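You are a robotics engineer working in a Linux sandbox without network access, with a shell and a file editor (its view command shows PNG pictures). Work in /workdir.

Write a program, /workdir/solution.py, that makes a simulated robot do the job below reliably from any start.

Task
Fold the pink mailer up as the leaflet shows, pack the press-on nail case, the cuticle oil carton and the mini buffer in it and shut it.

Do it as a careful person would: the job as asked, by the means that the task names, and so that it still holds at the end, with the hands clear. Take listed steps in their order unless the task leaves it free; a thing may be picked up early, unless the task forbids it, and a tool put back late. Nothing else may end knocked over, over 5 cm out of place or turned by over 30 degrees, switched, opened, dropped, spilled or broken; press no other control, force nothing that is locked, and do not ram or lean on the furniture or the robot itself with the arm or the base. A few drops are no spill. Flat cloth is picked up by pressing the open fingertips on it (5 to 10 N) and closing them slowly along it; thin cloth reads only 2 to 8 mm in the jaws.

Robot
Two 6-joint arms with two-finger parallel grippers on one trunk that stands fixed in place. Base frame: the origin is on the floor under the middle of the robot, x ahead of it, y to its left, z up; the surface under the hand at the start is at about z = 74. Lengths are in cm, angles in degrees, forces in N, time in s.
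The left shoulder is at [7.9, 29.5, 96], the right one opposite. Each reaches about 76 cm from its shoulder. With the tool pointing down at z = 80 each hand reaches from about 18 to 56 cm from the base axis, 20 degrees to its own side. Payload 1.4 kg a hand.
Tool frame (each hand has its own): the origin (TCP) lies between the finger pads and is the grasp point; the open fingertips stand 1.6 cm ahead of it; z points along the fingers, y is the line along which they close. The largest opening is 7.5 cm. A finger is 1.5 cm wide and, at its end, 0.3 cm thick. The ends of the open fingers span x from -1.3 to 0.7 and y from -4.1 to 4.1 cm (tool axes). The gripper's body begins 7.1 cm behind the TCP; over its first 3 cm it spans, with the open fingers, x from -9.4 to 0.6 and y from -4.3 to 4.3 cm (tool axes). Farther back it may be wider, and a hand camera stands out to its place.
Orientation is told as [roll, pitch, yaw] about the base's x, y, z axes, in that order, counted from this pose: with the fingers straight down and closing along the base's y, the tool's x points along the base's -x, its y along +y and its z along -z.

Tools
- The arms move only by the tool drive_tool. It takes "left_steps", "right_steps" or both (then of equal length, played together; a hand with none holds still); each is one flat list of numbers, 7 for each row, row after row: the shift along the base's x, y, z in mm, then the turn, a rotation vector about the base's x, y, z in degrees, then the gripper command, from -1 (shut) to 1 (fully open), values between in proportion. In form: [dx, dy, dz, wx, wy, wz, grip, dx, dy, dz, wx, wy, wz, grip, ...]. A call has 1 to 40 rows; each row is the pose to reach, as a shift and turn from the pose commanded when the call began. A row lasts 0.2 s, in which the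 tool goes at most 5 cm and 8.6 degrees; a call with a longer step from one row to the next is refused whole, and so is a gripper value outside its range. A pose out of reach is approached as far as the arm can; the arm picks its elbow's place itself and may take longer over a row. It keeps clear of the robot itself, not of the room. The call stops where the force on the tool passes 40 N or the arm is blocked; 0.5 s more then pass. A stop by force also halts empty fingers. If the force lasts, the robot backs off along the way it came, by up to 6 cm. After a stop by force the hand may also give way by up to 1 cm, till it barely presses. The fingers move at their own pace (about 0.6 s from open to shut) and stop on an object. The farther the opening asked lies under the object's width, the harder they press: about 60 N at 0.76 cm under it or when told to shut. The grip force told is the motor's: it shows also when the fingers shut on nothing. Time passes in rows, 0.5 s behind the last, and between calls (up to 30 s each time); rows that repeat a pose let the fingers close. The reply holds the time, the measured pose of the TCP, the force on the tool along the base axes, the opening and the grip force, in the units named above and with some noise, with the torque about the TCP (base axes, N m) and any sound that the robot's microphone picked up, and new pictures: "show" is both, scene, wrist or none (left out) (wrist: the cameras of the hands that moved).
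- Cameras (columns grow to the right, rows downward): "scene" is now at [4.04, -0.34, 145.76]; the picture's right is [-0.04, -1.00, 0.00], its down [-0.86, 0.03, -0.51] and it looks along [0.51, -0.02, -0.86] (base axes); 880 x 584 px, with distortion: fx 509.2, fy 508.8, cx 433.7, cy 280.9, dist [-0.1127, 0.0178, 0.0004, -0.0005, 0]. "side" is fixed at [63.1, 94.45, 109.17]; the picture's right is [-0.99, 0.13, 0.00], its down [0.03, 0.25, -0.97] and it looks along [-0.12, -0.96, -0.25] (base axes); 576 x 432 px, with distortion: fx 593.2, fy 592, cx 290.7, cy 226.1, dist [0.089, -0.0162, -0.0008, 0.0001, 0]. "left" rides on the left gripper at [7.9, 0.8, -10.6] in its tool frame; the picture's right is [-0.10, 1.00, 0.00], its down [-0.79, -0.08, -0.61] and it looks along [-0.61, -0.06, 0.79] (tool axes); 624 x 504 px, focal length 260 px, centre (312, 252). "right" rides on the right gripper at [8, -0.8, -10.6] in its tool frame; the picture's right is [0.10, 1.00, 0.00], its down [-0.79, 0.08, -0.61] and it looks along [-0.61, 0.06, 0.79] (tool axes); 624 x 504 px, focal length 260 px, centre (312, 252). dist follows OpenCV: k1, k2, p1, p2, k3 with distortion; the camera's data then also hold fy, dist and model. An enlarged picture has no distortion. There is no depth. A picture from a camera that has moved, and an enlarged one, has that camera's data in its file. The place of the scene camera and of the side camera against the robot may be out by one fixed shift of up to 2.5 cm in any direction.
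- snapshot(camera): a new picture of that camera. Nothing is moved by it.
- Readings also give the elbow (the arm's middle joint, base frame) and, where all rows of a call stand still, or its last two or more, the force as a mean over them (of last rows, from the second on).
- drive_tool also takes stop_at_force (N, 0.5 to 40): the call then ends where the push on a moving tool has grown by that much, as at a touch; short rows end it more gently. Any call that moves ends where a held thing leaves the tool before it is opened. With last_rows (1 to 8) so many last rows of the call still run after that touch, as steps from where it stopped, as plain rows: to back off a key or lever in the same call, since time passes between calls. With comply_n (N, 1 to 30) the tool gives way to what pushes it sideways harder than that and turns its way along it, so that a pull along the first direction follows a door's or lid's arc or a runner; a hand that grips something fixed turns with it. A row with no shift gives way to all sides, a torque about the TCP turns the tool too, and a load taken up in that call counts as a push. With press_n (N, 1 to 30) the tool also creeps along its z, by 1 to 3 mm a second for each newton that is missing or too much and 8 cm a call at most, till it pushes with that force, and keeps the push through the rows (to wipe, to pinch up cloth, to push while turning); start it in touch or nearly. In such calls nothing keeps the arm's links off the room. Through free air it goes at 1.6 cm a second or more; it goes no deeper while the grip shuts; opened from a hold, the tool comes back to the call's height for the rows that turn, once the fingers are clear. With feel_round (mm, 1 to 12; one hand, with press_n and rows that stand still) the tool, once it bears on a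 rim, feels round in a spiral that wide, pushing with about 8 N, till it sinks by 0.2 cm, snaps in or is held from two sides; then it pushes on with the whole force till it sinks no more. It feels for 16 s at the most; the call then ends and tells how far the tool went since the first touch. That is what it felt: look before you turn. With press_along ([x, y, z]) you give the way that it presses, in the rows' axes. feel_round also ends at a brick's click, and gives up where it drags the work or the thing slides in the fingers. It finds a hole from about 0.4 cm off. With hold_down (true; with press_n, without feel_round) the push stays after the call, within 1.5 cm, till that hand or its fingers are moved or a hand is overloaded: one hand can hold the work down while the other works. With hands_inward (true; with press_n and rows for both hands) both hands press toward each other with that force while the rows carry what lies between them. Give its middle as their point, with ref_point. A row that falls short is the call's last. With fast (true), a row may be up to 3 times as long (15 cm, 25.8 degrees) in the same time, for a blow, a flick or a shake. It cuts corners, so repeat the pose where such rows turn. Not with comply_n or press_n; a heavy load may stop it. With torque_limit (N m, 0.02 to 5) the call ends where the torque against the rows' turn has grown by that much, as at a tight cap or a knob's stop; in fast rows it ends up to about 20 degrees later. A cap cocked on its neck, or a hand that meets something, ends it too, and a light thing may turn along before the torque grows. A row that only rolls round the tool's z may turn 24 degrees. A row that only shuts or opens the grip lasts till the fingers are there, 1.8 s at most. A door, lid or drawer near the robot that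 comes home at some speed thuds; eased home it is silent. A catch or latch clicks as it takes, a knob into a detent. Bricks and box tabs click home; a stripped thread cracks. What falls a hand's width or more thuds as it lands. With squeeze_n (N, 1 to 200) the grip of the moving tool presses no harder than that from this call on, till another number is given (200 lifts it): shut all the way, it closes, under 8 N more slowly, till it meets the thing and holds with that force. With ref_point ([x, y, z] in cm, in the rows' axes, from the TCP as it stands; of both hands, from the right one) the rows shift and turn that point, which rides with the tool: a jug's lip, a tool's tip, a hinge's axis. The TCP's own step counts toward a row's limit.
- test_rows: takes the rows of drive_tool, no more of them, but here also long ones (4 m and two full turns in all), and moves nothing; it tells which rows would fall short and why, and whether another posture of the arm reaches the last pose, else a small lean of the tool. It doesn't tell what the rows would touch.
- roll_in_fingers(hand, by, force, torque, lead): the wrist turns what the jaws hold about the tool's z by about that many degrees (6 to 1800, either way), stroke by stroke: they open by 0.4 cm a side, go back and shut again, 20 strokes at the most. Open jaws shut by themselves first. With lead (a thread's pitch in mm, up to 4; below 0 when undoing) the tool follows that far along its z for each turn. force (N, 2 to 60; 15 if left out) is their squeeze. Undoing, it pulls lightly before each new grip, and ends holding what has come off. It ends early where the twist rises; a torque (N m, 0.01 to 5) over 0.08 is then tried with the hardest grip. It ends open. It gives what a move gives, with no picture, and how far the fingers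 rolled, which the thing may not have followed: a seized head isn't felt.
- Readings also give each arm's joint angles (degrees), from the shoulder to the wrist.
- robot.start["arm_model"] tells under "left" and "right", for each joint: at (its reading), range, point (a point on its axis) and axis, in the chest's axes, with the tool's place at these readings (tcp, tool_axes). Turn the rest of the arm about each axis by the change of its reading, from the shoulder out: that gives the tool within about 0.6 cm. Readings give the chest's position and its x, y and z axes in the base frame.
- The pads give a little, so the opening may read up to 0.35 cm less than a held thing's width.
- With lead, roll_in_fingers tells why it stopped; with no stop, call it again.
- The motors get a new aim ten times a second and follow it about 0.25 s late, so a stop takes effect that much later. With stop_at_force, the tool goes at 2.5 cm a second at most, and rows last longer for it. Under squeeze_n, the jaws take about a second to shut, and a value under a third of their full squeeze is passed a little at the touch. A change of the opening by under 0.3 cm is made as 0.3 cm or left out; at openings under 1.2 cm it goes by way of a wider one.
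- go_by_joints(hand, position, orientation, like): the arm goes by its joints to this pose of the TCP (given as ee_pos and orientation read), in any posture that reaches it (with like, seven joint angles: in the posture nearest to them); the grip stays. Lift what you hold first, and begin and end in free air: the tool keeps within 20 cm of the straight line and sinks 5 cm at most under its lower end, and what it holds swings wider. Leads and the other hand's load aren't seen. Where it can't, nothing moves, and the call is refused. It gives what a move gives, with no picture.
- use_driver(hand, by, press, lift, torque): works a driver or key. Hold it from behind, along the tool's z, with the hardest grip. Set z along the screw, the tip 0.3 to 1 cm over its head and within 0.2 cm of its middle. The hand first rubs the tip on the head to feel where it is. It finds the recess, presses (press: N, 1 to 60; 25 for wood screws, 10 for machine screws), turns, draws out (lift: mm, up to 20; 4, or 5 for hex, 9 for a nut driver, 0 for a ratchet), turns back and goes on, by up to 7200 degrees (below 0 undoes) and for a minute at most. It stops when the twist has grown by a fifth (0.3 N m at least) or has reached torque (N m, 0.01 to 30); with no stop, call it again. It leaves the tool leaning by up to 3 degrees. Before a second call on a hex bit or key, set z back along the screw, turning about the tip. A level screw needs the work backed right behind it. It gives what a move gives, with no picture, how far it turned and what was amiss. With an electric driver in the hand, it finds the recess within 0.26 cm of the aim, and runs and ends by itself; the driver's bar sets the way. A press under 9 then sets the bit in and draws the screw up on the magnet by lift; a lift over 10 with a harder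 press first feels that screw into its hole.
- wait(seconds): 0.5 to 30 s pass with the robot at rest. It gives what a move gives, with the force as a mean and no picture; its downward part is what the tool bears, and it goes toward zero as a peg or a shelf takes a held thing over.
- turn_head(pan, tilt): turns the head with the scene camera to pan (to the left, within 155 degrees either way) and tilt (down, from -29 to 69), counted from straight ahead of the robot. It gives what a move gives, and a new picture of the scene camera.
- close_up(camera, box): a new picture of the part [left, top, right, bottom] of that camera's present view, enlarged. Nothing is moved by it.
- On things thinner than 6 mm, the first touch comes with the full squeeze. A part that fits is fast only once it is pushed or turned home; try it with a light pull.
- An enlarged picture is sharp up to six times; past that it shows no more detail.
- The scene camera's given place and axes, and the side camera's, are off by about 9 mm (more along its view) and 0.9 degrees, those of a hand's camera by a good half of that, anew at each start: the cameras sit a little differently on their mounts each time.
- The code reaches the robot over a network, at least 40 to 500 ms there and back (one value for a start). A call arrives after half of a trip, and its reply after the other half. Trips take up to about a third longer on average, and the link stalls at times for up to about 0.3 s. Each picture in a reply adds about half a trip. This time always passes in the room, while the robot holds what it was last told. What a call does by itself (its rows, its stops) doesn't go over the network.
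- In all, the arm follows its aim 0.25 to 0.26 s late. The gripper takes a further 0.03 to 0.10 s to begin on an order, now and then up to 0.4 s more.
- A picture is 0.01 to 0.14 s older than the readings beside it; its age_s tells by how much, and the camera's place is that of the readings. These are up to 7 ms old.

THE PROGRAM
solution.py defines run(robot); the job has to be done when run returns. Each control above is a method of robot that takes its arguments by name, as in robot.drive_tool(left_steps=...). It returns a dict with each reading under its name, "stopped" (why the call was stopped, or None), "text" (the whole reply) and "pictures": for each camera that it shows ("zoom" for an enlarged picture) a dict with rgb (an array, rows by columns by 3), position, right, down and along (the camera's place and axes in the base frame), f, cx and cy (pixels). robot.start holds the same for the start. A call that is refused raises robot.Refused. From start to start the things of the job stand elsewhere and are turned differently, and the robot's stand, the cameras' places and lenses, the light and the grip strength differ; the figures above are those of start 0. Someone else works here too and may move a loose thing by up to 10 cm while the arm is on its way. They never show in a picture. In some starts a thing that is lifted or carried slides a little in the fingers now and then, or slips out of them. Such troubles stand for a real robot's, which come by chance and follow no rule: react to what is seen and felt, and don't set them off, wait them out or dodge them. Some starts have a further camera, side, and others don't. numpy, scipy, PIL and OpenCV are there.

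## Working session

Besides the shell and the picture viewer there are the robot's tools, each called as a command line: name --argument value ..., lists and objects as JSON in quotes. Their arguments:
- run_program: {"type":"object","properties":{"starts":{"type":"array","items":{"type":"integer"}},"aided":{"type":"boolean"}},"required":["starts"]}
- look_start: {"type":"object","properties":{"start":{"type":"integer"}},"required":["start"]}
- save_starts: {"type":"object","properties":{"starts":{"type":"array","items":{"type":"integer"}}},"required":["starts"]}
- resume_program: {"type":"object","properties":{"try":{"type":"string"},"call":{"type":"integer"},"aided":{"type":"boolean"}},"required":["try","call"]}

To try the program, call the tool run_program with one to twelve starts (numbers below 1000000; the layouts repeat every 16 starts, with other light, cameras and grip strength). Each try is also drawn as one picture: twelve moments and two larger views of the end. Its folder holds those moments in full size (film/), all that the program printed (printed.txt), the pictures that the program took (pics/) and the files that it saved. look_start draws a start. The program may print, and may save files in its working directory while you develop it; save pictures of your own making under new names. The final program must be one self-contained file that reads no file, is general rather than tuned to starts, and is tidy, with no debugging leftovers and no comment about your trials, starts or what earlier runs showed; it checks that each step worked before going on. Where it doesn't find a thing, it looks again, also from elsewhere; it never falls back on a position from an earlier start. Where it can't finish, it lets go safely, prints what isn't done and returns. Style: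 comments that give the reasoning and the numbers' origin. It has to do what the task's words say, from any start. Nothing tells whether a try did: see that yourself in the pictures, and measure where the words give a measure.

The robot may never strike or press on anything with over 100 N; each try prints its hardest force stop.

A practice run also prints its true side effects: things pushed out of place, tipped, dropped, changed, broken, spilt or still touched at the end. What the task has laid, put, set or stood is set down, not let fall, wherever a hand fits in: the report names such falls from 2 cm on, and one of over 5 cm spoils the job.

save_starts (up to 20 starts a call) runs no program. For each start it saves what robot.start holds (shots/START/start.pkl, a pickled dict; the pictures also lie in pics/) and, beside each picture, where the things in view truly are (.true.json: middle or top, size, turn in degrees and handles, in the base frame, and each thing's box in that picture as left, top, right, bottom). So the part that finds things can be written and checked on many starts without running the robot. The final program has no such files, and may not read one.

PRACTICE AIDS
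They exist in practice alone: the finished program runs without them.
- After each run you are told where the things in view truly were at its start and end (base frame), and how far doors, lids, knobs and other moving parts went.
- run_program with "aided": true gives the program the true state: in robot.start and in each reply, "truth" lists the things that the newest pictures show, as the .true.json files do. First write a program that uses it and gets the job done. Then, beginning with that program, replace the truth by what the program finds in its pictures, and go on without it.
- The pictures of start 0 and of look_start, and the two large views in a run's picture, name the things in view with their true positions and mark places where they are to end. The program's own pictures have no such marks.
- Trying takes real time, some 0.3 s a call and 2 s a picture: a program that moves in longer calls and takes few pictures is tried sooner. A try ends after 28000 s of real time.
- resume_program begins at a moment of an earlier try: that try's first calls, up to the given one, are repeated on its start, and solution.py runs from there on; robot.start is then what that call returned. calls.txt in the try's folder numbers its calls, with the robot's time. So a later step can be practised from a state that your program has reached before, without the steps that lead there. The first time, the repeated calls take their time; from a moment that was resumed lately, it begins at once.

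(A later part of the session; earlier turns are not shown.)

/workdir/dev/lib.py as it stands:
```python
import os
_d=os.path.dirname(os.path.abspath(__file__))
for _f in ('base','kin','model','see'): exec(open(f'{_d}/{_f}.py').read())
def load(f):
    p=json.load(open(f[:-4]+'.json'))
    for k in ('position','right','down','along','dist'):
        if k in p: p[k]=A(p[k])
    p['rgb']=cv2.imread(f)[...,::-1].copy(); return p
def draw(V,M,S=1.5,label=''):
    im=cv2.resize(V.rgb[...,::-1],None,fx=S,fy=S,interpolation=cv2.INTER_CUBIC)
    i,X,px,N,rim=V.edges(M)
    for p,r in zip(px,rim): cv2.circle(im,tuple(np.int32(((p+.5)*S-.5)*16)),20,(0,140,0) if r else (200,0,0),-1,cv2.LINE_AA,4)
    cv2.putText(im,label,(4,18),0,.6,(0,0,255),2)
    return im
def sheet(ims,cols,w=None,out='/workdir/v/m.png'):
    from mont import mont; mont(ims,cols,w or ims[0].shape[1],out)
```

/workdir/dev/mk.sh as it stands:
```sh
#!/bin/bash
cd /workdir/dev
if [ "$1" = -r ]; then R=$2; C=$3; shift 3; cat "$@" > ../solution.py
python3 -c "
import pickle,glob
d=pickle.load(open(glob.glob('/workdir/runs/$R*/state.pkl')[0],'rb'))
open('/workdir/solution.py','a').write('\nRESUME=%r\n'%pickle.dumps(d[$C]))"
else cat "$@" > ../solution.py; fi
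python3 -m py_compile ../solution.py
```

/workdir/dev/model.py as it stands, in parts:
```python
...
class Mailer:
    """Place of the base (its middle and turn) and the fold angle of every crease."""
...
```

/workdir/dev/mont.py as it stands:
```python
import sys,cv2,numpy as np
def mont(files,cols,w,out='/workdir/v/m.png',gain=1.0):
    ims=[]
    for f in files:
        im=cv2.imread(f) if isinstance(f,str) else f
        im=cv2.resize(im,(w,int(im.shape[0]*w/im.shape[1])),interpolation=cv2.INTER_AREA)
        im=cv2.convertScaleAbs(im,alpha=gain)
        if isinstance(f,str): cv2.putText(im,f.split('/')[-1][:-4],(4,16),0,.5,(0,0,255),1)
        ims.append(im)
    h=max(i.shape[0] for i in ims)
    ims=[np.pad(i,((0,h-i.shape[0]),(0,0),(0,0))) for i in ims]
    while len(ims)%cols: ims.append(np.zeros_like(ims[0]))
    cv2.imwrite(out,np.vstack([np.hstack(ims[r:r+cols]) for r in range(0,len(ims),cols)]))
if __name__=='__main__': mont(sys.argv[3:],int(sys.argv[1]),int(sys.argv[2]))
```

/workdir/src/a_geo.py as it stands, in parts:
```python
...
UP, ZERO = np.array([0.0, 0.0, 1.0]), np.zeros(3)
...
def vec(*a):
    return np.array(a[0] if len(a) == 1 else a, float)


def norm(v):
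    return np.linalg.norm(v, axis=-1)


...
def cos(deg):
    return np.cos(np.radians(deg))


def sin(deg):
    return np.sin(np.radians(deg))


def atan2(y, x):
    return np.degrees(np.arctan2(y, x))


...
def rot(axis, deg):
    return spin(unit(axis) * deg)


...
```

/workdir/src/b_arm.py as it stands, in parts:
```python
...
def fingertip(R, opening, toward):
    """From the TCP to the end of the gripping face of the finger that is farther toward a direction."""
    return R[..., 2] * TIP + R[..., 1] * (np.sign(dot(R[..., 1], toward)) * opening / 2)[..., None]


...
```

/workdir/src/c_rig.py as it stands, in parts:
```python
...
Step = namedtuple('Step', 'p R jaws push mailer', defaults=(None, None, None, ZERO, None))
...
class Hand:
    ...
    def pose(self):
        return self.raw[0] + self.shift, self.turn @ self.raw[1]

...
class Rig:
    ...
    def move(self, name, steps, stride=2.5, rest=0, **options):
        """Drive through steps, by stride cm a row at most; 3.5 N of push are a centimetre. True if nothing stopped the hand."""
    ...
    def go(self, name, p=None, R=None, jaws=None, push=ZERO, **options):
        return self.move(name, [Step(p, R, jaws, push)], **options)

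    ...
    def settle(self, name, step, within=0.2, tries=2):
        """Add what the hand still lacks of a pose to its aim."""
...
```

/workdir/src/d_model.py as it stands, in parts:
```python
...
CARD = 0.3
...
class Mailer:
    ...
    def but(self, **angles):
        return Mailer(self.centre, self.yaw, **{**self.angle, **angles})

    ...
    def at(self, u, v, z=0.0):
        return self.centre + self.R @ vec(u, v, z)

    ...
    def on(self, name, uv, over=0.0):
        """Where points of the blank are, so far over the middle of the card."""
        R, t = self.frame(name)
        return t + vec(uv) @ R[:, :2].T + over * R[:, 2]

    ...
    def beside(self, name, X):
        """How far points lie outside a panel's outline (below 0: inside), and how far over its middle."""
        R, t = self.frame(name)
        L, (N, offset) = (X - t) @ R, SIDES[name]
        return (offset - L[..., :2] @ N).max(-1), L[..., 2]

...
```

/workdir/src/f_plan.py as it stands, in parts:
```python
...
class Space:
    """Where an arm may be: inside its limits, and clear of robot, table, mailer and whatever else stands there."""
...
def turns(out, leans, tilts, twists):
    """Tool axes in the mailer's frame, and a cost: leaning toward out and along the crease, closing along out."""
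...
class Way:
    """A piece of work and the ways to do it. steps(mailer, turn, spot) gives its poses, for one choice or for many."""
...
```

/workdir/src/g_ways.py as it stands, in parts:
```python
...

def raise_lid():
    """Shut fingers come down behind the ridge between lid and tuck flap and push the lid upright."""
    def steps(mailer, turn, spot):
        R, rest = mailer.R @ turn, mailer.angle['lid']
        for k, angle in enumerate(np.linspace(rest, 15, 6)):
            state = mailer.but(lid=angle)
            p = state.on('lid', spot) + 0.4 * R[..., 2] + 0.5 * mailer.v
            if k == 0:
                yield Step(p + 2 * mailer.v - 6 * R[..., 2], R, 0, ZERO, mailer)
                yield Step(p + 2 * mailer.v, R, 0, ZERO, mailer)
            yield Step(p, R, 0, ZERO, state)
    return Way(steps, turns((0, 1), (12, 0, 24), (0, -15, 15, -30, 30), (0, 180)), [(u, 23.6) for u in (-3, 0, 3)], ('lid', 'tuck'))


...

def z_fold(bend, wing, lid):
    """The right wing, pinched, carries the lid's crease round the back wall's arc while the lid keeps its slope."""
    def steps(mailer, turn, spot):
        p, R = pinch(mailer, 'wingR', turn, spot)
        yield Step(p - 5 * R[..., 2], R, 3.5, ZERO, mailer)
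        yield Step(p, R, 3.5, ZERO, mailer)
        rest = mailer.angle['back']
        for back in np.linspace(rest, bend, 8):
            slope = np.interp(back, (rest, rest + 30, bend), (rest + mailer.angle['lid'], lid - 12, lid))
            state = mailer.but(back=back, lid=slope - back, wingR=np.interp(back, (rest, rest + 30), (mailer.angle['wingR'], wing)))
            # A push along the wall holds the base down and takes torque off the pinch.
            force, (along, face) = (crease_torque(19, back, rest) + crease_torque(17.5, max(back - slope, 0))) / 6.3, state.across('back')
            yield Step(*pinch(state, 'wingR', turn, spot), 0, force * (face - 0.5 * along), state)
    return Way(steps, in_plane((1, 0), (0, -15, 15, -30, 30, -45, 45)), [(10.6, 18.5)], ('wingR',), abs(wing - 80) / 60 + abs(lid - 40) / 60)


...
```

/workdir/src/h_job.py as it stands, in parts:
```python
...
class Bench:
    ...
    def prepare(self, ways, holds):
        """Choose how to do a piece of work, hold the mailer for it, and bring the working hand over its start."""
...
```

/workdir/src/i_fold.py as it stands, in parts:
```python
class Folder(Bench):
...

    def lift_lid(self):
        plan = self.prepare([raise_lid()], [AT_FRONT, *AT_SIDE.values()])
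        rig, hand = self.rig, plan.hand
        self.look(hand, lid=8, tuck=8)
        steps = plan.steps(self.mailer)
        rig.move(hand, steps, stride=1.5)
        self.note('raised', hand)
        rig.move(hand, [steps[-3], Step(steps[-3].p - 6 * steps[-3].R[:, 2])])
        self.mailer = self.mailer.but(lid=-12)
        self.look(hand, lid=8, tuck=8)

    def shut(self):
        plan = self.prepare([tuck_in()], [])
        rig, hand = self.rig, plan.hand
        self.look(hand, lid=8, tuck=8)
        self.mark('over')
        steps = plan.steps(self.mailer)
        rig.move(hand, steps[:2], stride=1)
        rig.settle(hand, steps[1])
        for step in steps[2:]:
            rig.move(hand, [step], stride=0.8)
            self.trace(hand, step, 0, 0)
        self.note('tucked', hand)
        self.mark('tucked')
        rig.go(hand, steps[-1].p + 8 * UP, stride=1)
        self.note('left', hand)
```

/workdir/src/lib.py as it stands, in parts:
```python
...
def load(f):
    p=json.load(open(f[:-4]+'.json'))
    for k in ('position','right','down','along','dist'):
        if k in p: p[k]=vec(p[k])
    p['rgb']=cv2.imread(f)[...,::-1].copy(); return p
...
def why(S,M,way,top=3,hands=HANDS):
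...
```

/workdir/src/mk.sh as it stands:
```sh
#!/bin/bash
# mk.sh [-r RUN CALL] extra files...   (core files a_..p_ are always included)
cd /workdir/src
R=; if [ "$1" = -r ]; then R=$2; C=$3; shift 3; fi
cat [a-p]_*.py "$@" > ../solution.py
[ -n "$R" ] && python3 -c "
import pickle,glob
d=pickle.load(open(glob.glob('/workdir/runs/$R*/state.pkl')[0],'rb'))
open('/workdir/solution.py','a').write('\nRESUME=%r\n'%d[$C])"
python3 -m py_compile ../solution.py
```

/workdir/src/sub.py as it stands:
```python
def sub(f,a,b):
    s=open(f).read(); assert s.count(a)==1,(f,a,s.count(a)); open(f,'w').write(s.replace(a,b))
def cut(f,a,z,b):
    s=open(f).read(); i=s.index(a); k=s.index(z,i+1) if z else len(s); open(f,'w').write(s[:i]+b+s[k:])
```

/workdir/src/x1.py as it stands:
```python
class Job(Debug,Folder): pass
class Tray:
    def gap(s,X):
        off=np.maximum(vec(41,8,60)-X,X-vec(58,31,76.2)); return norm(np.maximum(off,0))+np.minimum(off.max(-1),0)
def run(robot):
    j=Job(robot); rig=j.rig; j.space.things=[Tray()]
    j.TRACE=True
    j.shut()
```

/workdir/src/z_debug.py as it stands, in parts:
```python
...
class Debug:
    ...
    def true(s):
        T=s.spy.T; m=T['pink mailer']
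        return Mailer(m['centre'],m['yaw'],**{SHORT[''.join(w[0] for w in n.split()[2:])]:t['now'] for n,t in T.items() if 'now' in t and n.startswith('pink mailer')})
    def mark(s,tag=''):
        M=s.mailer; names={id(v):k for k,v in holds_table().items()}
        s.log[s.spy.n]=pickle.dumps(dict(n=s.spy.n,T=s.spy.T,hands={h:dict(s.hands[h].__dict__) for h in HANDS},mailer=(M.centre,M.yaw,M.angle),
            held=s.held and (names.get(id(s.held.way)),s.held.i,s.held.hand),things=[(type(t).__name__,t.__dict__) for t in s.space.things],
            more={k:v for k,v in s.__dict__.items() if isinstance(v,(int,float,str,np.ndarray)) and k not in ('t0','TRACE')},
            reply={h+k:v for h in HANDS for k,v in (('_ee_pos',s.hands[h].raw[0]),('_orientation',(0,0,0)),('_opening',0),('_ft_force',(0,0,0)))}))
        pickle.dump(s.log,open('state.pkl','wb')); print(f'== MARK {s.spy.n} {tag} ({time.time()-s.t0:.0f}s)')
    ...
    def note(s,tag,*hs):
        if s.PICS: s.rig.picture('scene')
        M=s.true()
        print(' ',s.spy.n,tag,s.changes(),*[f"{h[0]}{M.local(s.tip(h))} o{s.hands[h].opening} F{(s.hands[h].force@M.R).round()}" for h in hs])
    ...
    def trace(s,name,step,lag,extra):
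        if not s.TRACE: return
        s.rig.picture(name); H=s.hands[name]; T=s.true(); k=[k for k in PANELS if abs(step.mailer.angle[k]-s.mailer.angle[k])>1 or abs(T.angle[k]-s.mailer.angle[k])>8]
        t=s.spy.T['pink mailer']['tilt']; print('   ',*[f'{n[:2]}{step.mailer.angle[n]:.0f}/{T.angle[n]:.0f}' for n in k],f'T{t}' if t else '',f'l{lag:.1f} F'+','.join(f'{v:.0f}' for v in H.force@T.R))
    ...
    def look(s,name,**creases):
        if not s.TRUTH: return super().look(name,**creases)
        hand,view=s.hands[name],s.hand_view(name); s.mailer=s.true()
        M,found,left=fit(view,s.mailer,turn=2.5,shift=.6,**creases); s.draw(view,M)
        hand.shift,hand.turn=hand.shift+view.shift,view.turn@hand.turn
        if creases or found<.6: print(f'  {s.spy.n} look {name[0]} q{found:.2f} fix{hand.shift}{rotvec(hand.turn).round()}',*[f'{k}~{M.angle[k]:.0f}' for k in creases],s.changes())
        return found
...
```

```bash
cd /workdir/src
cat > e.py <<'E'
from sub import *
cut('g_ways.py','def raise_lid():','def z_fold',"""def astride(state, turn, lean, jaws, depth, force):
    \"\"\"Jaws astride the ridge between lid and tuck flap, with the rear fingertip on the lid so far from that ridge.\"\"\"
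    R = rot(-state.u, lean) @ state.R @ turn
    return Step(state.on('lid', (0, 23.6 - depth), -CARD / 2) - fingertip(R, jaws, state.v), R, jaws, force * state.across('lid')[1], state)


def tuck_in():
    \"\"\"One finger lowers the lid, and the other keeps the tuck flap bent so that it passes inside the front wall.\"\"\"
    def steps(mailer, turn, spot):
        rest = mailer.angle['lid']
        for k, lid in enumerate(np.linspace(rest, max(rest, 45), 5)):
            lean, tuck = np.interp(lid, (-30, 45), (42, 6)), mailer.angle['tuck'] + 3 * k
            # By the law of sines, both fingertips touch at this depth.
            step = astride(mailer.but(lid=lid, tuck=tuck), turn, lean, 4.6, 4.3 * sin(tuck + lid + lean - 90) / sin(tuck), min(k, 2))
            if k == 0:
                yield step._replace(p=step.p - 6 * step.R[..., 2])
                yield step._replace(p=step.p - 2 * step.R[..., 2])
            yield step
        # From here on the fingertips stick where they are: the jaws' opening sets the flap, and the tool turns with the lid.
        on_flap, on_lid = np.reshape(spot, (-1, 2))[0]
        along, across = on_lid + on_flap * cos(126), on_flap * sin(126)
        for lid in (48, 56, 64, 72):
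            yield astride(mailer.but(lid=lid, tuck=126), turn, 90 - lid - atan2(across, along), np.hypot(along, across) + CARD, on_lid, 3)
        for lid, lean, force in ((76, -16, 3), (82, -5, 4), (91, 6, 8)):
            yield astride(mailer.but(lid=lid, tuck=178 - lid), turn, lean, on_lid + 0.6, on_lid, force)
    return Way(steps, turns((0, 1), (0,), (0, -15, 15, -28, 28), (0, 180)), [(2.85, 4.2)], ('tuck', 'lid', 'front'))


""")
cut('i_fold.py','    def lift_lid(self):',None,"""    def shut(self):
        plan = self.prepare([tuck_in()], [])
        rig, hand = self.rig, plan.hand
        self.look(hand, lid=8, tuck=8)
        steps = plan.steps(self.mailer)
        rig.move(hand, steps[:2], stride=1)
        rig.settle(hand, steps[1])
        rig.move(hand, steps[2:7], stride=0.8)
        self.mailer = steps[6].mailer
        self.look(hand, lid=8, tuck=10)
        (p, R), jaws = self.hands[hand].pose, self.hands[hand].opening - CARD
        tuck, slope = self.mailer.angle['tuck'], np.degrees(np.arccos(abs(R[:, 1] @ self.mailer.across('lid')[0])))
        spot = jaws * sin(vec(slope, tuck - slope)) / sin(tuck)
        print(spot, self.mailer.beside('lid', p + fingertip(R, jaws, self.mailer.v)))
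        for step in list(plan.way.steps(self.mailer, plan.way.turn[plan.i], spot))[7:]:
            rig.move(hand, [step], stride=0.8)
            self.trace(hand, step, 0, 0)
        self.note('tucked', hand)
        self.mark('tucked')
        rig.go(hand, steps[-1].p + 8 * UP, stride=1)
        self.note('left', hand)
""")
E
python3 e.py; ./mk.sh -r 093 771 z_debug.py x1.py
```

```text
(no output)
```

resume_program --try "093_start3" --call 771 --aided true

```text
start 3: the program ran to its end; ended at 1298 s after 23 calls; force stops 0; side effects: none; picture: runs/097_start3/film.png
truly, at the start (base frame, cm): pink mailer middle [39.0, -27.4, 74.1], turned -127.0 degrees; press-on nail case middle [49.9, 13.0, 75.2], turned -179.0 degrees; pink mailer inside top [39.3, -27.7, 74.3], turned -127.0 degrees; cuticle oil carton middle [49.8, 20.2, 75.2], turned -179.0 degrees; mini buffer middle [49.7, 25.8, 75.2], turned -179.0 degrees; pink mailer left front ear middle [39.2, -12.4, 74.1], turned to -0.0 degrees (shut 90.0, open 0.0); pink mailer front wall middle [31.8, -21.9, 74.1], turned to 0.0 degrees (shut 90.0, open 0.0); pink mailer left outer wall middle [46.8, -17.1, 74.1], turned to -0.0 degrees (shut 90.0, open 0.0); pink mailer left wall top middle [49.0, -14.3, 74.1], turned to 0.0 degrees (shut 90.0, open 0.0); pink mailer right front ear middle [24.5, -31.6, 74.1], turned to -0.0 degrees (shut 90.0, open 0.0); pink mailer left inner wall middle [51.0, -11.6, 74.1], turned to 0.0 degrees (shut 90.0, open 0.0); pink mailer right outer wall middle [31.1, -37.8, 74.1], turned to -0.0 degrees (shut 90.0, open 0.0); pink mailer left back ear middle [53.4, -23.2, 74.1], turned to 0.0 degrees (shut 90.0, open 0.0); pink mailer back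 wall middle [46.2, -32.9, 74.1], turned to -0.0 degrees (shut 90.0, open 0.0); pink mailer right wall top middle [29.0, -40.5, 74.1], turned to 0.0 degrees (shut 90.0, open 0.0); pink mailer right inner wall middle [26.9, -43.3, 74.1], turned to 0.0 degrees (shut 90.0, open 0.0)
truly, at the end (base frame, cm): pink mailer middle [37.6, -3.3, 74.1], turned -156.0 degrees; press-on nail case middle [49.6, 13.7, 75.2], turned 178.0 degrees; cuticle oil carton middle [49.8, 20.9, 75.2], turned 178.0 degrees; mini buffer middle [49.9, 26.5, 75.2], turned 178.0 degrees; pink mailer tuck flap middle [35.8, 0.8, 85.6], turned to 94.7 degrees (shut 90.0, open 0.0); pink mailer lid middle [38.2, -4.6, 84.2], turned to 48.2 degrees (shut 90.0, open 0.0); pink mailer right lid wing middle [29.7, -6.6, 82.5], turned to 93.8 degrees (shut 90.0, open 0.0); pink mailer front wall middle [35.2, 2.1, 77.3], turned to 89.3 degrees (shut 90.0, open 0.0); pink mailer right wall top middle [28.9, -7.2, 80.4], turned to 90.6 degrees (shut 90.0, open 0.0); pink mailer back wall middle [40.0, -8.7, 77.3], turned to 91.1 degrees (shut 90.0, open 0.0); pink mailer right outer wall middle [28.6, -7.3, 77.3], turned to 89.6 degrees (shut 90.0, open 0.0); pink mailer left outer wall middle [46.6, 0.6, 77.3], turned to 89.6 degrees (shut 90.0, open 0.0); cream order tray middle [49.7, 19.7, 74.6], turned 178.0 degrees
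truly, parts that move: pink mailer left front ear turns from 90 (shut) to 0 (open) degrees: -0 at the start, -0 to 89.5 on the way, 89.5 at the end; pink mailer front wall turns from 90 (shut) to 0 (open) degrees: 0 at the start, 0 to 90.8 on the way, 89.3 at the end; pink mailer left outer wall turns from 90 (shut) to 0 (open) degrees: -0 at the start, -0 to 89.6 on the way, 89.6 at the end; pink mailer left wall top turns from 90 (shut) to 0 (open) degrees: 0 at the start, 0 to 85.2 on the way, 85.2 at the end; pink mailer right front ear turns from 90 (shut) to 0 (open) degrees: -0 at the start, -0 to 89.5 on the way, 89.5 at the end; pink mailer left inner wall turns from 90 (shut) to 0 (open) degrees: 0 at the start, 0 to 94.2 on the way, 94.2 at the end; pink mailer right outer wall turns from 90 (shut) to 0 (open) degrees: -0 at the start, -0 to 89.6 on the way, 89.6 at the end; pink mailer left back ear turns from 90 (shut) to 0 (open) degrees: 0 at the start, 0 to 0 on the way, 0 at the end
  771 PLAN room 2.5 right spot[2.9 4.2] z[-0.3 -0.1 -1. ] x[ 1.  -0.  -0.3] | hold None
  773 look r q0.93 fix[-0.6  1.2  0.3][ 1. -6. -0.] lid~6 tuck~93 [38.5 -4.3]-156 
  777 look r q0.86 fix[-0.8  1.1  0.1][ 3. -5.  0.] lid~44 tuck~99 [38.2 -3.6]-156 lid=42 tuck=99
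[2.6 3.7] (np.float64(-3.5747505623137137), array(-0.))
    li48/50 tu126/119  l0.0 F8,4,-1
    li56/58 tu126/118  l0.0 F7,3,0
    li64/67 tu126/117  l0.0 F7,4,2
    li72/78 tu126/115  l0.0 F8,4,2
    li76/82 tu102/98  l0.0 F-7,-5,2
    li82/86 tu96/98  l0.0 F-7,-3,2
    li91/91 tu87/96  l0.0 F-6,-4,6
  792 tucked [37.8 -3.3]-156 lid=91 tuck=96 r[ 0.2 -1.6  6.4] o4.26 F[-6. -4.  6.]
== MARK 792 tucked (47s)
  794 left [37.6 -3.3]-156 lid=48 r[-0.2 -0.4 14.6] o4.29 F[-0. -0. -3.]
```

```bash
cd /workdir/src
cat > e.py <<'E'
from sub import *
sub('i_fold.py',"""        rig.go(hand, steps[-1].p + 8 * UP, stride=1)
        self.note('left', hand)
""","")
E
python3 e.py; cat > x1.py <<'E'
class Job(Debug,Folder): pass
class Tray:
    def gap(s,X):
        off=np.maximum(vec(41,8,60)-X,X-vec(58,31,76.2)); return norm(np.maximum(off,0))+np.minimum(off.max(-1),0)
def run(robot):
    j=Job(robot); rig=j.rig; j.space.things=[Tray()]; H=j.hands['right']
    j.TRACE=True
    rig.go('right',H.pose[0]+14*UP,stride=1); j.look('right',lid=8,tuck=8); j.mark('again')
    j.shut()
    for F in (15,25): rig.go('right',push=-F*UP,stride=.8); j.note('F','right')
    rig.go('right',H.pose[0]+10*UP,stride=.6); j.note('left','right')
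E
./mk.sh -r 095 799 z_debug.py x1.py
```

```text
(no output)
```

resume_program --try "095_start3" --call 799 --aided true

```text
start 3: the program ran to its end; ended at 1339 s after 30 calls; force stops 0; side effects: none; picture: runs/098_start3/film.png
truly, at the start (base frame, cm): pink mailer middle [39.0, -27.4, 74.1], turned -127.0 degrees; press-on nail case middle [49.9, 13.0, 75.2], turned -179.0 degrees; pink mailer inside top [39.3, -27.7, 74.3], turned -127.0 degrees; cuticle oil carton middle [49.8, 20.2, 75.2], turned -179.0 degrees; mini buffer middle [49.7, 25.8, 75.2], turned -179.0 degrees; pink mailer left front ear middle [39.2, -12.4, 74.1], turned to -0.0 degrees (shut 90.0, open 0.0); pink mailer front wall middle [31.8, -21.9, 74.1], turned to 0.0 degrees (shut 90.0, open 0.0); pink mailer left outer wall middle [46.8, -17.1, 74.1], turned to -0.0 degrees (shut 90.0, open 0.0); pink mailer left wall top middle [49.0, -14.3, 74.1], turned to 0.0 degrees (shut 90.0, open 0.0); pink mailer right front ear middle [24.5, -31.6, 74.1], turned to -0.0 degrees (shut 90.0, open 0.0); pink mailer left inner wall middle [51.0, -11.6, 74.1], turned to 0.0 degrees (shut 90.0, open 0.0); pink mailer right outer wall middle [31.1, -37.8, 74.1], turned to -0.0 degrees (shut 90.0, open 0.0); pink mailer left back ear middle [53.4, -23.2, 74.1], turned to 0.0 degrees (shut 90.0, open 0.0); pink mailer back wall middle [46.2, -32.9, 74.1], turned to -0.0 degrees (shut 90.0, open 0.0); pink mailer right wall top middle [29.0, -40.5, 74.1], turned to 0.0 degrees (shut 90.0, open 0.0); pink mailer right inner wall middle [26.9, -43.3, 74.1], turned to 0.0 degrees (shut 90.0, open 0.0)
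truly, at the end (base frame, cm): pink mailer middle [35.5, -3.1, 74.1], turned -156.0 degrees; press-on nail case middle [49.6, 13.7, 75.2], turned 178.0 degrees; cuticle oil carton middle [49.8, 20.9, 75.2], turned 178.0 degrees; mini buffer middle [49.9, 26.5, 75.2], turned 178.0 degrees; pink mailer tuck flap middle [33.3, 1.8, 86.5], turned to 69.1 degrees (shut 90.0, open 0.0); pink mailer lid middle [36.1, -4.4, 84.2], turned to 48.5 degrees (shut 90.0, open 0.0); pink mailer right lid wing middle [27.6, -6.5, 82.4], turned to 93.7 degrees (shut 90.0, open 0.0); pink mailer front wall middle [33.1, 2.2, 77.3], turned to 90.9 degrees (shut 90.0, open 0.0); pink mailer right wall top middle [26.8, -7.1, 80.4], turned to 90.6 degrees (shut 90.0, open 0.0); pink mailer back wall middle [37.9, -8.5, 77.3], turned to 91.2 degrees (shut 90.0, open 0.0); pink mailer left outer wall middle [44.5, 0.9, 77.3], turned to 89.6 degrees (shut 90.0, open 0.0); pink mailer right outer wall middle [26.5, -7.2, 77.3], turned to 89.6 degrees (shut 90.0, open 0.0); cream order tray middle [49.7, 19.7, 74.6], turned 178.0 degrees
truly, parts that move: pink mailer left front ear turns from 90 (shut) to 0 (open) degrees: -0 at the start, -0 to -0 on the way, -0 at the end; pink mailer front wall turns from 90 (shut) to 0 (open) degrees: 0 at the start, 0 to 91.2 on the way, 90.9 at the end; pink mailer left outer wall turns from 90 (shut) to 0 (open) degrees: -0 at the start, -0 to 89.6 on the way, 89.6 at the end; pink mailer left wall top turns from 90 (shut) to 0 (open) degrees: 0 at the start, 0 to 85.2 on the way, 85.2 at the end; pink mailer right front ear turns from 90 (shut) to 0 (open) degrees: -0 at the start, -0 to 89.5 on the way, 89.5 at the end; pink mailer left inner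 wall turns from 90 (shut) to 0 (open) degrees: 0 at the start, 0 to 94.2 on the way, 94.2 at the end; pink mailer right outer wall turns from 90 (shut) to 0 (open) degrees: -0 at the start, -0 to 89.6 on the way, 89.6 at the end; pink mailer left back ear turns from 90 (shut) to 0 (open) degrees: 0 at the start, 0 to 0 on the way, 0 at the end
  801 look r q0.90 fix[-0.9  1.6 -0.1][ 4. -4.  1.] lid~40 tuck~84 [37.2 -2.6]-156 lid=39 tuck=84
== MARK 801 again (10s)
  801 PLAN room 2.5 right spot[2.9 4.2] z[-0.3 -0.1 -1. ] x[ 1.  -0.  -0.3] | hold None
  803 look r q0.93 fix[-0.9  1.5  0.3][ 3. -4.  0.] lid~40 tuck~84 [37.2 -2.6]-156 
  808 look r q0.93 fix[-0.9  1.1  0.4][ 4. -5.  0.] lid~47 tuck~83 [37.2 -2.6]-156 lid=45
[2.6 3.2] (np.float64(-2.9664842688368402), array(-0.3))
    li48/57 tu126/100  l0.0 F8,5,-1
    li56/66 tu126/96  l0.0 F7,5,0
    li64/74 tu126/90  l0.0 F8,6,1
    li72/81 tu126/81  l0.0 F8,7,3
    li76/84 tu102/72  l0.0 F-7,-5,2
    li82/84 tu96/70  l0.0 F-6,-4,3
    li91/86 tu87/58  l0.0 F-4,-3,11
  823 tucked [37.1 -3.4]-156 lid=86 tuck=58 r[ 0.4 -3.1  7.4] o3.76 F[-4. -3. 11.]
== MARK 823 tucked (60s)
  825 F [37.1 -3.4]-156 tuck=50 r[ 0.4 -3.   7.3] o3.76 F[-2. -4. 18.]
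  827 F [37.1 -3.4]-156 tuck=42 r[ 0.6 -2.9  7. ] o3.76 F[ 3. -1. 26.]
  829 left [35.5 -3.1]-156 lid=48 tuck=69 r[-0.6 -2.  17.1] o3.8 F[-0.  0. -3.]
```

```bash
cd /workdir/src; cat > x2.py <<'E'
class Job(Debug,Folder): pass
def run(robot):
    j=Job(robot); rig=j.rig; H=j.hands['right']; M=j.mailer
    for F in (14,20,28): rig.go('right',push=-F*UP,stride=.8); j.note('F','right')
    rig.go('right',H.pose[0]+10*UP,stride=.6); j.note('left','right')
E
./mk.sh -r 097 792 z_debug.py x2.py
```

```text
(no output)
```

resume_program --try "097_start3" --call 792 --aided true

```text
start 3: the program crashed; ended at 1295 s after 0 calls; force stops 0; side effects: nail mailer lid is still touched; picture: runs/099_start3/film.png
truly, at the start (base frame, cm): pink mailer middle [39.0, -27.4, 74.1], turned -127.0 degrees; press-on nail case middle [49.9, 13.0, 75.2], turned -179.0 degrees; pink mailer inside top [39.3, -27.7, 74.3], turned -127.0 degrees; cuticle oil carton middle [49.8, 20.2, 75.2], turned -179.0 degrees; mini buffer middle [49.7, 25.8, 75.2], turned -179.0 degrees; pink mailer left front ear middle [39.2, -12.4, 74.1], turned to -0.0 degrees (shut 90.0, open 0.0); pink mailer front wall middle [31.8, -21.9, 74.1], turned to 0.0 degrees (shut 90.0, open 0.0); pink mailer left outer wall middle [46.8, -17.1, 74.1], turned to -0.0 degrees (shut 90.0, open 0.0); pink mailer left wall top middle [49.0, -14.3, 74.1], turned to 0.0 degrees (shut 90.0, open 0.0); pink mailer right front ear middle [24.5, -31.6, 74.1], turned to -0.0 degrees (shut 90.0, open 0.0); pink mailer left inner wall middle [51.0, -11.6, 74.1], turned to 0.0 degrees (shut 90.0, open 0.0); pink mailer right outer wall middle [31.1, -37.8, 74.1], turned to -0.0 degrees (shut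 90.0, open 0.0); pink mailer left back ear middle [53.4, -23.2, 74.1], turned to 0.0 degrees (shut 90.0, open 0.0); pink mailer back wall middle [46.2, -32.9, 74.1], turned to -0.0 degrees (shut 90.0, open 0.0); pink mailer right wall top middle [29.0, -40.5, 74.1], turned to 0.0 degrees (shut 90.0, open 0.0); pink mailer right inner wall middle [26.9, -43.3, 74.1], turned to 0.0 degrees (shut 90.0, open 0.0)
truly, at the end (base frame, cm): pink mailer middle [37.8, -3.3, 74.1], turned -156.0 degrees; press-on nail case middle [49.6, 13.7, 75.2], turned 178.0 degrees; cuticle oil carton middle [49.8, 20.9, 75.2], turned 178.0 degrees; mini buffer middle [49.9, 26.5, 75.2], turned 178.0 degrees; pink mailer lid middle [37.8, -3.3, 80.2], turned to 91.3 degrees (shut 90.0, open 0.0); pink mailer tuck flap middle [35.6, 1.5, 77.2], turned to 95.8 degrees (shut 90.0, open 0.0); pink mailer front wall middle [35.4, 2.1, 77.3], turned to 89.3 degrees (shut 90.0, open 0.0); pink mailer right lid wing middle [30.0, -6.8, 77.9], turned to 93.8 degrees (shut 90.0, open 0.0); pink mailer right wall top middle [29.1, -7.2, 80.4], turned to 90.6 degrees (shut 90.0, open 0.0); pink mailer right front ear middle [27.7, -4.1, 77.2], turned to 89.5 degrees (shut 90.0, open 0.0); pink mailer right inner wall middle [29.4, -7.0, 77.3], turned to 88.7 degrees (shut 90.0, open 0.0); pink mailer back wall middle [40.1, -8.6, 77.3], turned to 91.2 degrees (shut 90.0, open 0.0); pink mailer left wall top middle [46.5, 0.5, 80.5], turned to 85.2 degrees (shut 90.0, open 0.0); pink mailer right outer wall middle [28.8, -7.3, 77.3], turned to 89.6 degrees (shut 90.0, open 0.0); pink mailer left inner wall middle [46.1, 0.4, 77.4], turned to 94.2 degrees (shut 90.0, open 0.0); pink mailer left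 outer wall middle [46.8, 0.7, 77.3], turned to 89.6 degrees (shut 90.0, open 0.0)
truly, parts that move: pink mailer left front ear turns from 90 (shut) to 0 (open) degrees: -0 at the start, -0 to -0 on the way, -0 at the end; pink mailer front wall turns from 90 (shut) to 0 (open) degrees: 0 at the start, 0 to 90.8 on the way, 89.3 at the end; pink mailer left outer wall turns from 90 (shut) to 0 (open) degrees: -0 at the start, -0 to 89.6 on the way, 89.6 at the end; pink mailer left wall top turns from 90 (shut) to 0 (open) degrees: 0 at the start, 0 to 85.2 on the way, 85.2 at the end; pink mailer right front ear turns from 90 (shut) to 0 (open) degrees: -0 at the start, -0 to 89.5 on the way, 89.5 at the end; pink mailer left inner wall turns from 90 (shut) to 0 (open) degrees: 0 at the start, 0 to 94.2 on the way, 94.2 at the end; pink mailer right outer wall turns from 90 (shut) to 0 (open) degrees: -0 at the start, -0 to 89.6 on the way, 89.6 at the end; pink mailer left back ear turns from 90 (shut) to 0 (open) degrees: 0 at the start, 0 to 0 on the way, 0 at the end
Traceback (most recent call last):
  File "solution.py", line 1498, in run
    j=Job(robot); rig=j.rig; H=j.hands['right']; M=j.mailer
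  File "solution.py", line 1449, in __init__
    s.space.things=[globals()[c].__new__(globals()[c]) for c,d in st.get('things',[])]
                    ~~~~~~~~~^^^
KeyError: 'Tray'
```

```bash
cd /workdir/src; cat >> z_debug.py <<'E'
class Tray:
    def gap(s,X):
        off=np.maximum(vec(41,8,60)-X,X-vec(58,31,76.2)); return norm(np.maximum(off,0))+np.minimum(off.max(-1),0)
E
cat > e.py <<'E'
from sub import *
sub('g_ways.py',"""(42, 6)), mailer""","""(42, 0)), mailer""")
sub('g_ways.py',"""            step = astride(mailer.but(lid=lid, tuck=tuck), turn, lean, 4.6, 4.3 * sin(tuck + lid + lean - 90) / sin(tuck), min(k, 2))
""","""            scale = 4.4 / cos(lid + lean)
            step = astride(mailer.but(lid=lid, tuck=tuck), turn, lean, scale * sin(tuck) + CARD, scale * sin(tuck + lid + lean - 90), min(k, 2))
""")
sub('g_ways.py',"on_flap * cos(126), on_flap * sin(126)","on_flap * cos(122), on_flap * sin(122)")
sub('g_ways.py',"(48, 56, 64, 72)","(48, 56, 63, 69)")
sub('g_ways.py',"[(2.85, 4.2)]","[(4.4, 5.2)]")
E
python3 e.py; cat > x2.py <<'E'
class Job(Debug,Folder): pass
def run(robot):
    j=Job(robot); rig=j.rig; H=j.hands['right']; M=j.mailer
    for F in (14,20,28): rig.go('right',push=-F*UP,stride=.8); j.note('F','right')
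    rig.go('right',H.pose[0]+13*UP,stride=.6); j.note('left','right')
    j.look('right',lid=8,tuck=8); M=j.mailer
    if M.angle['lid']>80: return
    R=H.pose[1]; p=M.at(0,-1,6.8)-fingertip(R,0,M.v)
    rig.move('right',[Step(p+9*UP,R,0),Step(p,push=-10*UP)],stride=.7); j.note('outside','right'); rig.go('right',p+14*UP,stride=.7)
    j.look('right',lid=8,tuck=8); j.mark('again'); j.TRACE=True
    j.shut()
    for F in (15,25): rig.go('right',push=-F*UP,stride=.8); j.note('F','right')
    rig.go('right',H.pose[0]+10*UP,stride=.6); j.note('left','right')
E
./mk.sh -r 097 792 z_debug.py x2.py; cat > t.py <<'E'
from lib import *
st=pickle.loads(pickle.load(open('../runs/098_start3/state.pkl','rb'))[801]); M=Mailer(*st['mailer'][:2],**st['mailer'][2]); S=Space()
why(S,M.but(lid=46),tuck_in(),1,['right'])
E
python3 t.py
```

```text
   r 5 z [-0.3  0.  -1. ] x [ 1.  -0.  -0.3] [4.4 5.2] wingR 3.4@7[  8   0 -12.] tuck 3.8@7[-1  1 -8.] lid 3.8@7[-1  1 -8.]
```

resume_program --try "097_start3" --call 792 --aided true

```text
start 3: the program ran to its end; ended at 1308 s after 9 calls; force stops 0; side effects: none; picture: runs/100_start3/film.png
truly, at the start (base frame, cm): pink mailer middle [39.0, -27.4, 74.1], turned -127.0 degrees; press-on nail case middle [49.9, 13.0, 75.2], turned -179.0 degrees; pink mailer inside top [39.3, -27.7, 74.3], turned -127.0 degrees; cuticle oil carton middle [49.8, 20.2, 75.2], turned -179.0 degrees; mini buffer middle [49.7, 25.8, 75.2], turned -179.0 degrees; pink mailer left front ear middle [39.2, -12.4, 74.1], turned to -0.0 degrees (shut 90.0, open 0.0); pink mailer front wall middle [31.8, -21.9, 74.1], turned to 0.0 degrees (shut 90.0, open 0.0); pink mailer left outer wall middle [46.8, -17.1, 74.1], turned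 to -0.0 degrees (shut 90.0, open 0.0); pink mailer left wall top middle [49.0, -14.3, 74.1], turned to 0.0 degrees (shut 90.0, open 0.0); pink mailer right front ear middle [24.5, -31.6, 74.1], turned to -0.0 degrees (shut 90.0, open 0.0); pink mailer left inner wall middle [51.0, -11.6, 74.1], turned to 0.0 degrees (shut 90.0, open 0.0); pink mailer right outer wall middle [31.1, -37.8, 74.1], turned to -0.0 degrees (shut 90.0, open 0.0); pink mailer left back ear middle [53.4, -23.2, 74.1], turned to 0.0 degrees (shut 90.0, open 0.0); pink mailer back wall middle [46.2, -32.9, 74.1], turned to -0.0 degrees (shut 90.0, open 0.0); pink mailer right wall top middle [29.0, -40.5, 74.1], turned to 0.0 degrees (shut 90.0, open 0.0); pink mailer right inner wall middle [26.9, -43.3, 74.1], turned to 0.0 degrees (shut 90.0, open 0.0)
truly, at the end (base frame, cm): press-on nail case middle [49.6, 13.7, 75.2], turned 178.0 degrees; cuticle oil carton middle [49.8, 20.9, 75.2], turned 178.0 degrees; mini buffer middle [49.9, 26.5, 75.2], turned 178.0 degrees; pink mailer lid middle [35.7, -5.3, 80.2], turned to 91.1 degrees (shut 90.0, open 0.0); pink mailer left wall top middle [44.4, -1.4, 80.5], turned to 85.2 degrees (shut 90.0, open 0.0); pink mailer front wall middle [33.3, 0.1, 77.3], turned to 89.4 degrees (shut 90.0, open 0.0); pink mailer tuck flap middle [33.5, -0.4, 77.2], turned to 94.8 degrees (shut 90.0, open 0.0); pink mailer right wall top middle [27.0, -9.2, 80.4], turned to 90.6 degrees (shut 90.0, open 0.0); pink mailer left lid wing middle [43.6, -1.8, 77.9], turned to 91.1 degrees (shut 90.0, open 0.0); pink mailer left inner wall middle [44.0, -1.5, 77.4], turned to 94.2 degrees (shut 90.0, open 0.0); pink mailer left outer wall middle [44.7, -1.2, 77.3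], turned to 89.6 degrees (shut 90.0, open 0.0); pink mailer right lid wing middle [27.9, -8.8, 77.9], turned to 93.8 degrees (shut 90.0, open 0.0); pink mailer back wall middle [38.1, -10.6, 77.3], turned to 91.2 degrees (shut 90.0, open 0.0); pink mailer right outer wall middle [26.7, -9.3, 77.3], turned to 89.6 degrees (shut 90.0, open 0.0); cream order tray middle [49.7, 19.7, 74.6], turned 178.0 degrees
truly, parts that move: pink mailer left front ear turns from 90 (shut) to 0 (open) degrees: -0 at the start, -0 to -0 on the way, -0 at the end; pink mailer front wall turns from 90 (shut) to 0 (open) degrees: 0 at the start, 0 to 89.4 on the way, 89.4 at the end; pink mailer left outer wall turns from 90 (shut) to 0 (open) degrees: -0 at the start, -0 to 89.6 on the way, 89.6 at the end; pink mailer left wall top turns from 90 (shut) to 0 (open) degrees: 0 at the start, 0 to 85.2 on the way, 85.2 at the end; pink mailer right front ear turns from 90 (shut) to 0 (open) degrees: -0 at the start, -0 to 89.5 on the way, 89.5 at the end; pink mailer left inner wall turns from 90 (shut) to 0 (open) degrees: 0 at the start, 0 to 94.2 on the way, 94.2 at the end; pink mailer right outer wall turns from 90 (shut) to 0 (open) degrees: -0 at the start, -0 to 89.6 on the way, 89.6 at the end; pink mailer left back ear turns from 90 (shut) to 0 (open) degrees: 0 at the start, 0 to 0 on the way, 0 at the end
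  794 F [37.8 -3.3]-156 lid=91 tuck=96 r[ 0.3 -1.6  6.3] o4.26 F[-3. -3. 13.]
  796 F [37.8 -3.3]-156  r[ 0.3 -1.5  6.3] o4.26 F[-3. -3. 18.]
  798 F [37.8 -3.3]-156  r[ 0.5 -1.3  6.2] o4.26 F[-2. -3. 25.]
  800 left [37.8 -3.3]-156  r[ 0.8 -1.3 19. ] o4.29 F[ 1.  1. -4.]
  801 look r q0.87 fix[0.1 2.1 0.3][ 8. -7.  1.] lid~84 tuck~95 [37.8 -3.3]-156
```

```bash
cd /workdir
ls runs/100_start3/pics | tail -5; python3 dev/mont.py 2 500 $(ls runs/100_start3/pics/*scene.png | tail -1) $(ls runs/100_start3/pics/*right.png | tail -1)
```

```text
879_scene.png
881_scene.json
881_scene.png
882_right.json
882_right.png
```

View /workdir/v/m.png

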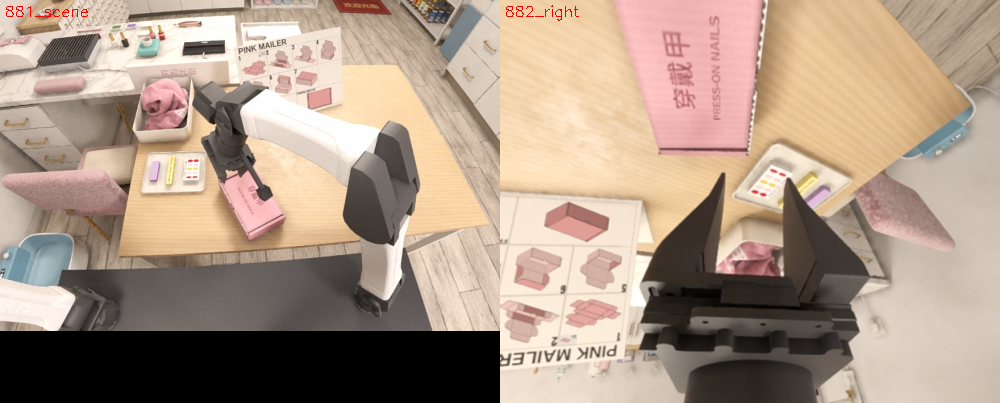

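```bash
cd /workdir
python3 - <<'E'
import json,glob
for s in (1,3):
  for c in ('left','side','scene'):
    for f in glob.glob(f'shots/{s}/pics/*{c}.true.json'):
        print(s,c,[t for t in json.load(open(f))['things'] if not t['name'].startswith(('pink','press','cut','mini'))])
E
```

```text
1 left []
1 side []
1 scene []
3 left []
3 side []
3 scene []
```

save_starts --starts '[16,17,18,19,20,21,22,23,24,25,26,27,28,29,30,31,32,38,44,40]'

```text
shots/16: start.pkl, pics/000_scene.true.json, pics/000_right.true.json, pics/000_left.true.json, pics/000_side.true.json
shots/17: start.pkl, pics/000_scene.true.json, pics/000_right.true.json, pics/000_left.true.json, pics/000_side.true.json
shots/18: start.pkl, pics/000_scene.true.json, pics/000_right.true.json, pics/000_left.true.json, pics/000_side.true.json
shots/19: start.pkl, pics/000_scene.true.json, pics/000_right.true.json, pics/000_left.true.json, pics/000_side.true.json
shots/20: start.pkl, pics/000_scene.true.json, pics/000_right.true.json, pics/000_left.true.json, pics/000_side.true.json
shots/21: start.pkl, pics/000_scene.true.json, pics/000_right.true.json, pics/000_left.true.json, pics/000_side.true.json
shots/22: start.pkl, pics/000_scene.true.json, pics/000_right.true.json, pics/000_left.true.json, pics/000_side.true.json
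shots/23: start.pkl, pics/000_scene.true.json, pics/000_right.true.json, pics/000_left.true.json, pics/000_side.true.json
shots/24: start.pkl, pics/000_scene.true.json, pics/000_right.true.json, pics/000_left.true.json, pics/000_side.true.json
shots/25: start.pkl, pics/000_scene.true.json, pics/000_right.true.json, pics/000_left.true.json, pics/000_side.true.json
shots/26: start.pkl, pics/000_scene.true.json, pics/000_right.true.json, pics/000_left.true.json, pics/000_side.true.json
shots/27: start.pkl, pics/000_scene.true.json, pics/000_right.true.json, pics/000_left.true.json, pics/000_side.true.json
shots/28: start.pkl, pics/000_scene.true.json, pics/000_right.true.json, pics/000_left.true.json, pics/000_side.true.json
shots/29: start.pkl, pics/000_scene.true.json, pics/000_right.true.json, pics/000_left.true.json, pics/000_side.true.json
shots/30: start.pkl, pics/000_scene.true.json, pics/000_right.true.json, pics/000_left.true.json, pics/000_side.true.json
shots/31: start.pkl, pics/000_scene.true.json, pics/000_right.true.json, pics/000_left.true.json, pics/000_side.true.json
shots/32: start.pkl, pics/000_scene.true.json, pics/000_right.true.json, pics/000_left.true.json, pics/000_side.true.json
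shots/38: start.pkl, pics/000_scene.true.json, pics/000_right.true.json, pics/000_left.true.json, pics/000_side.true.json
shots/44: start.pkl, pics/000_scene.true.json, pics/000_right.true.json, pics/000_left.true.json, pics/000_side.true.json
shots/40: start.pkl, pics/000_scene.true.json, pics/000_right.true.json, pics/000_left.true.json, pics/000_side.true.json
```

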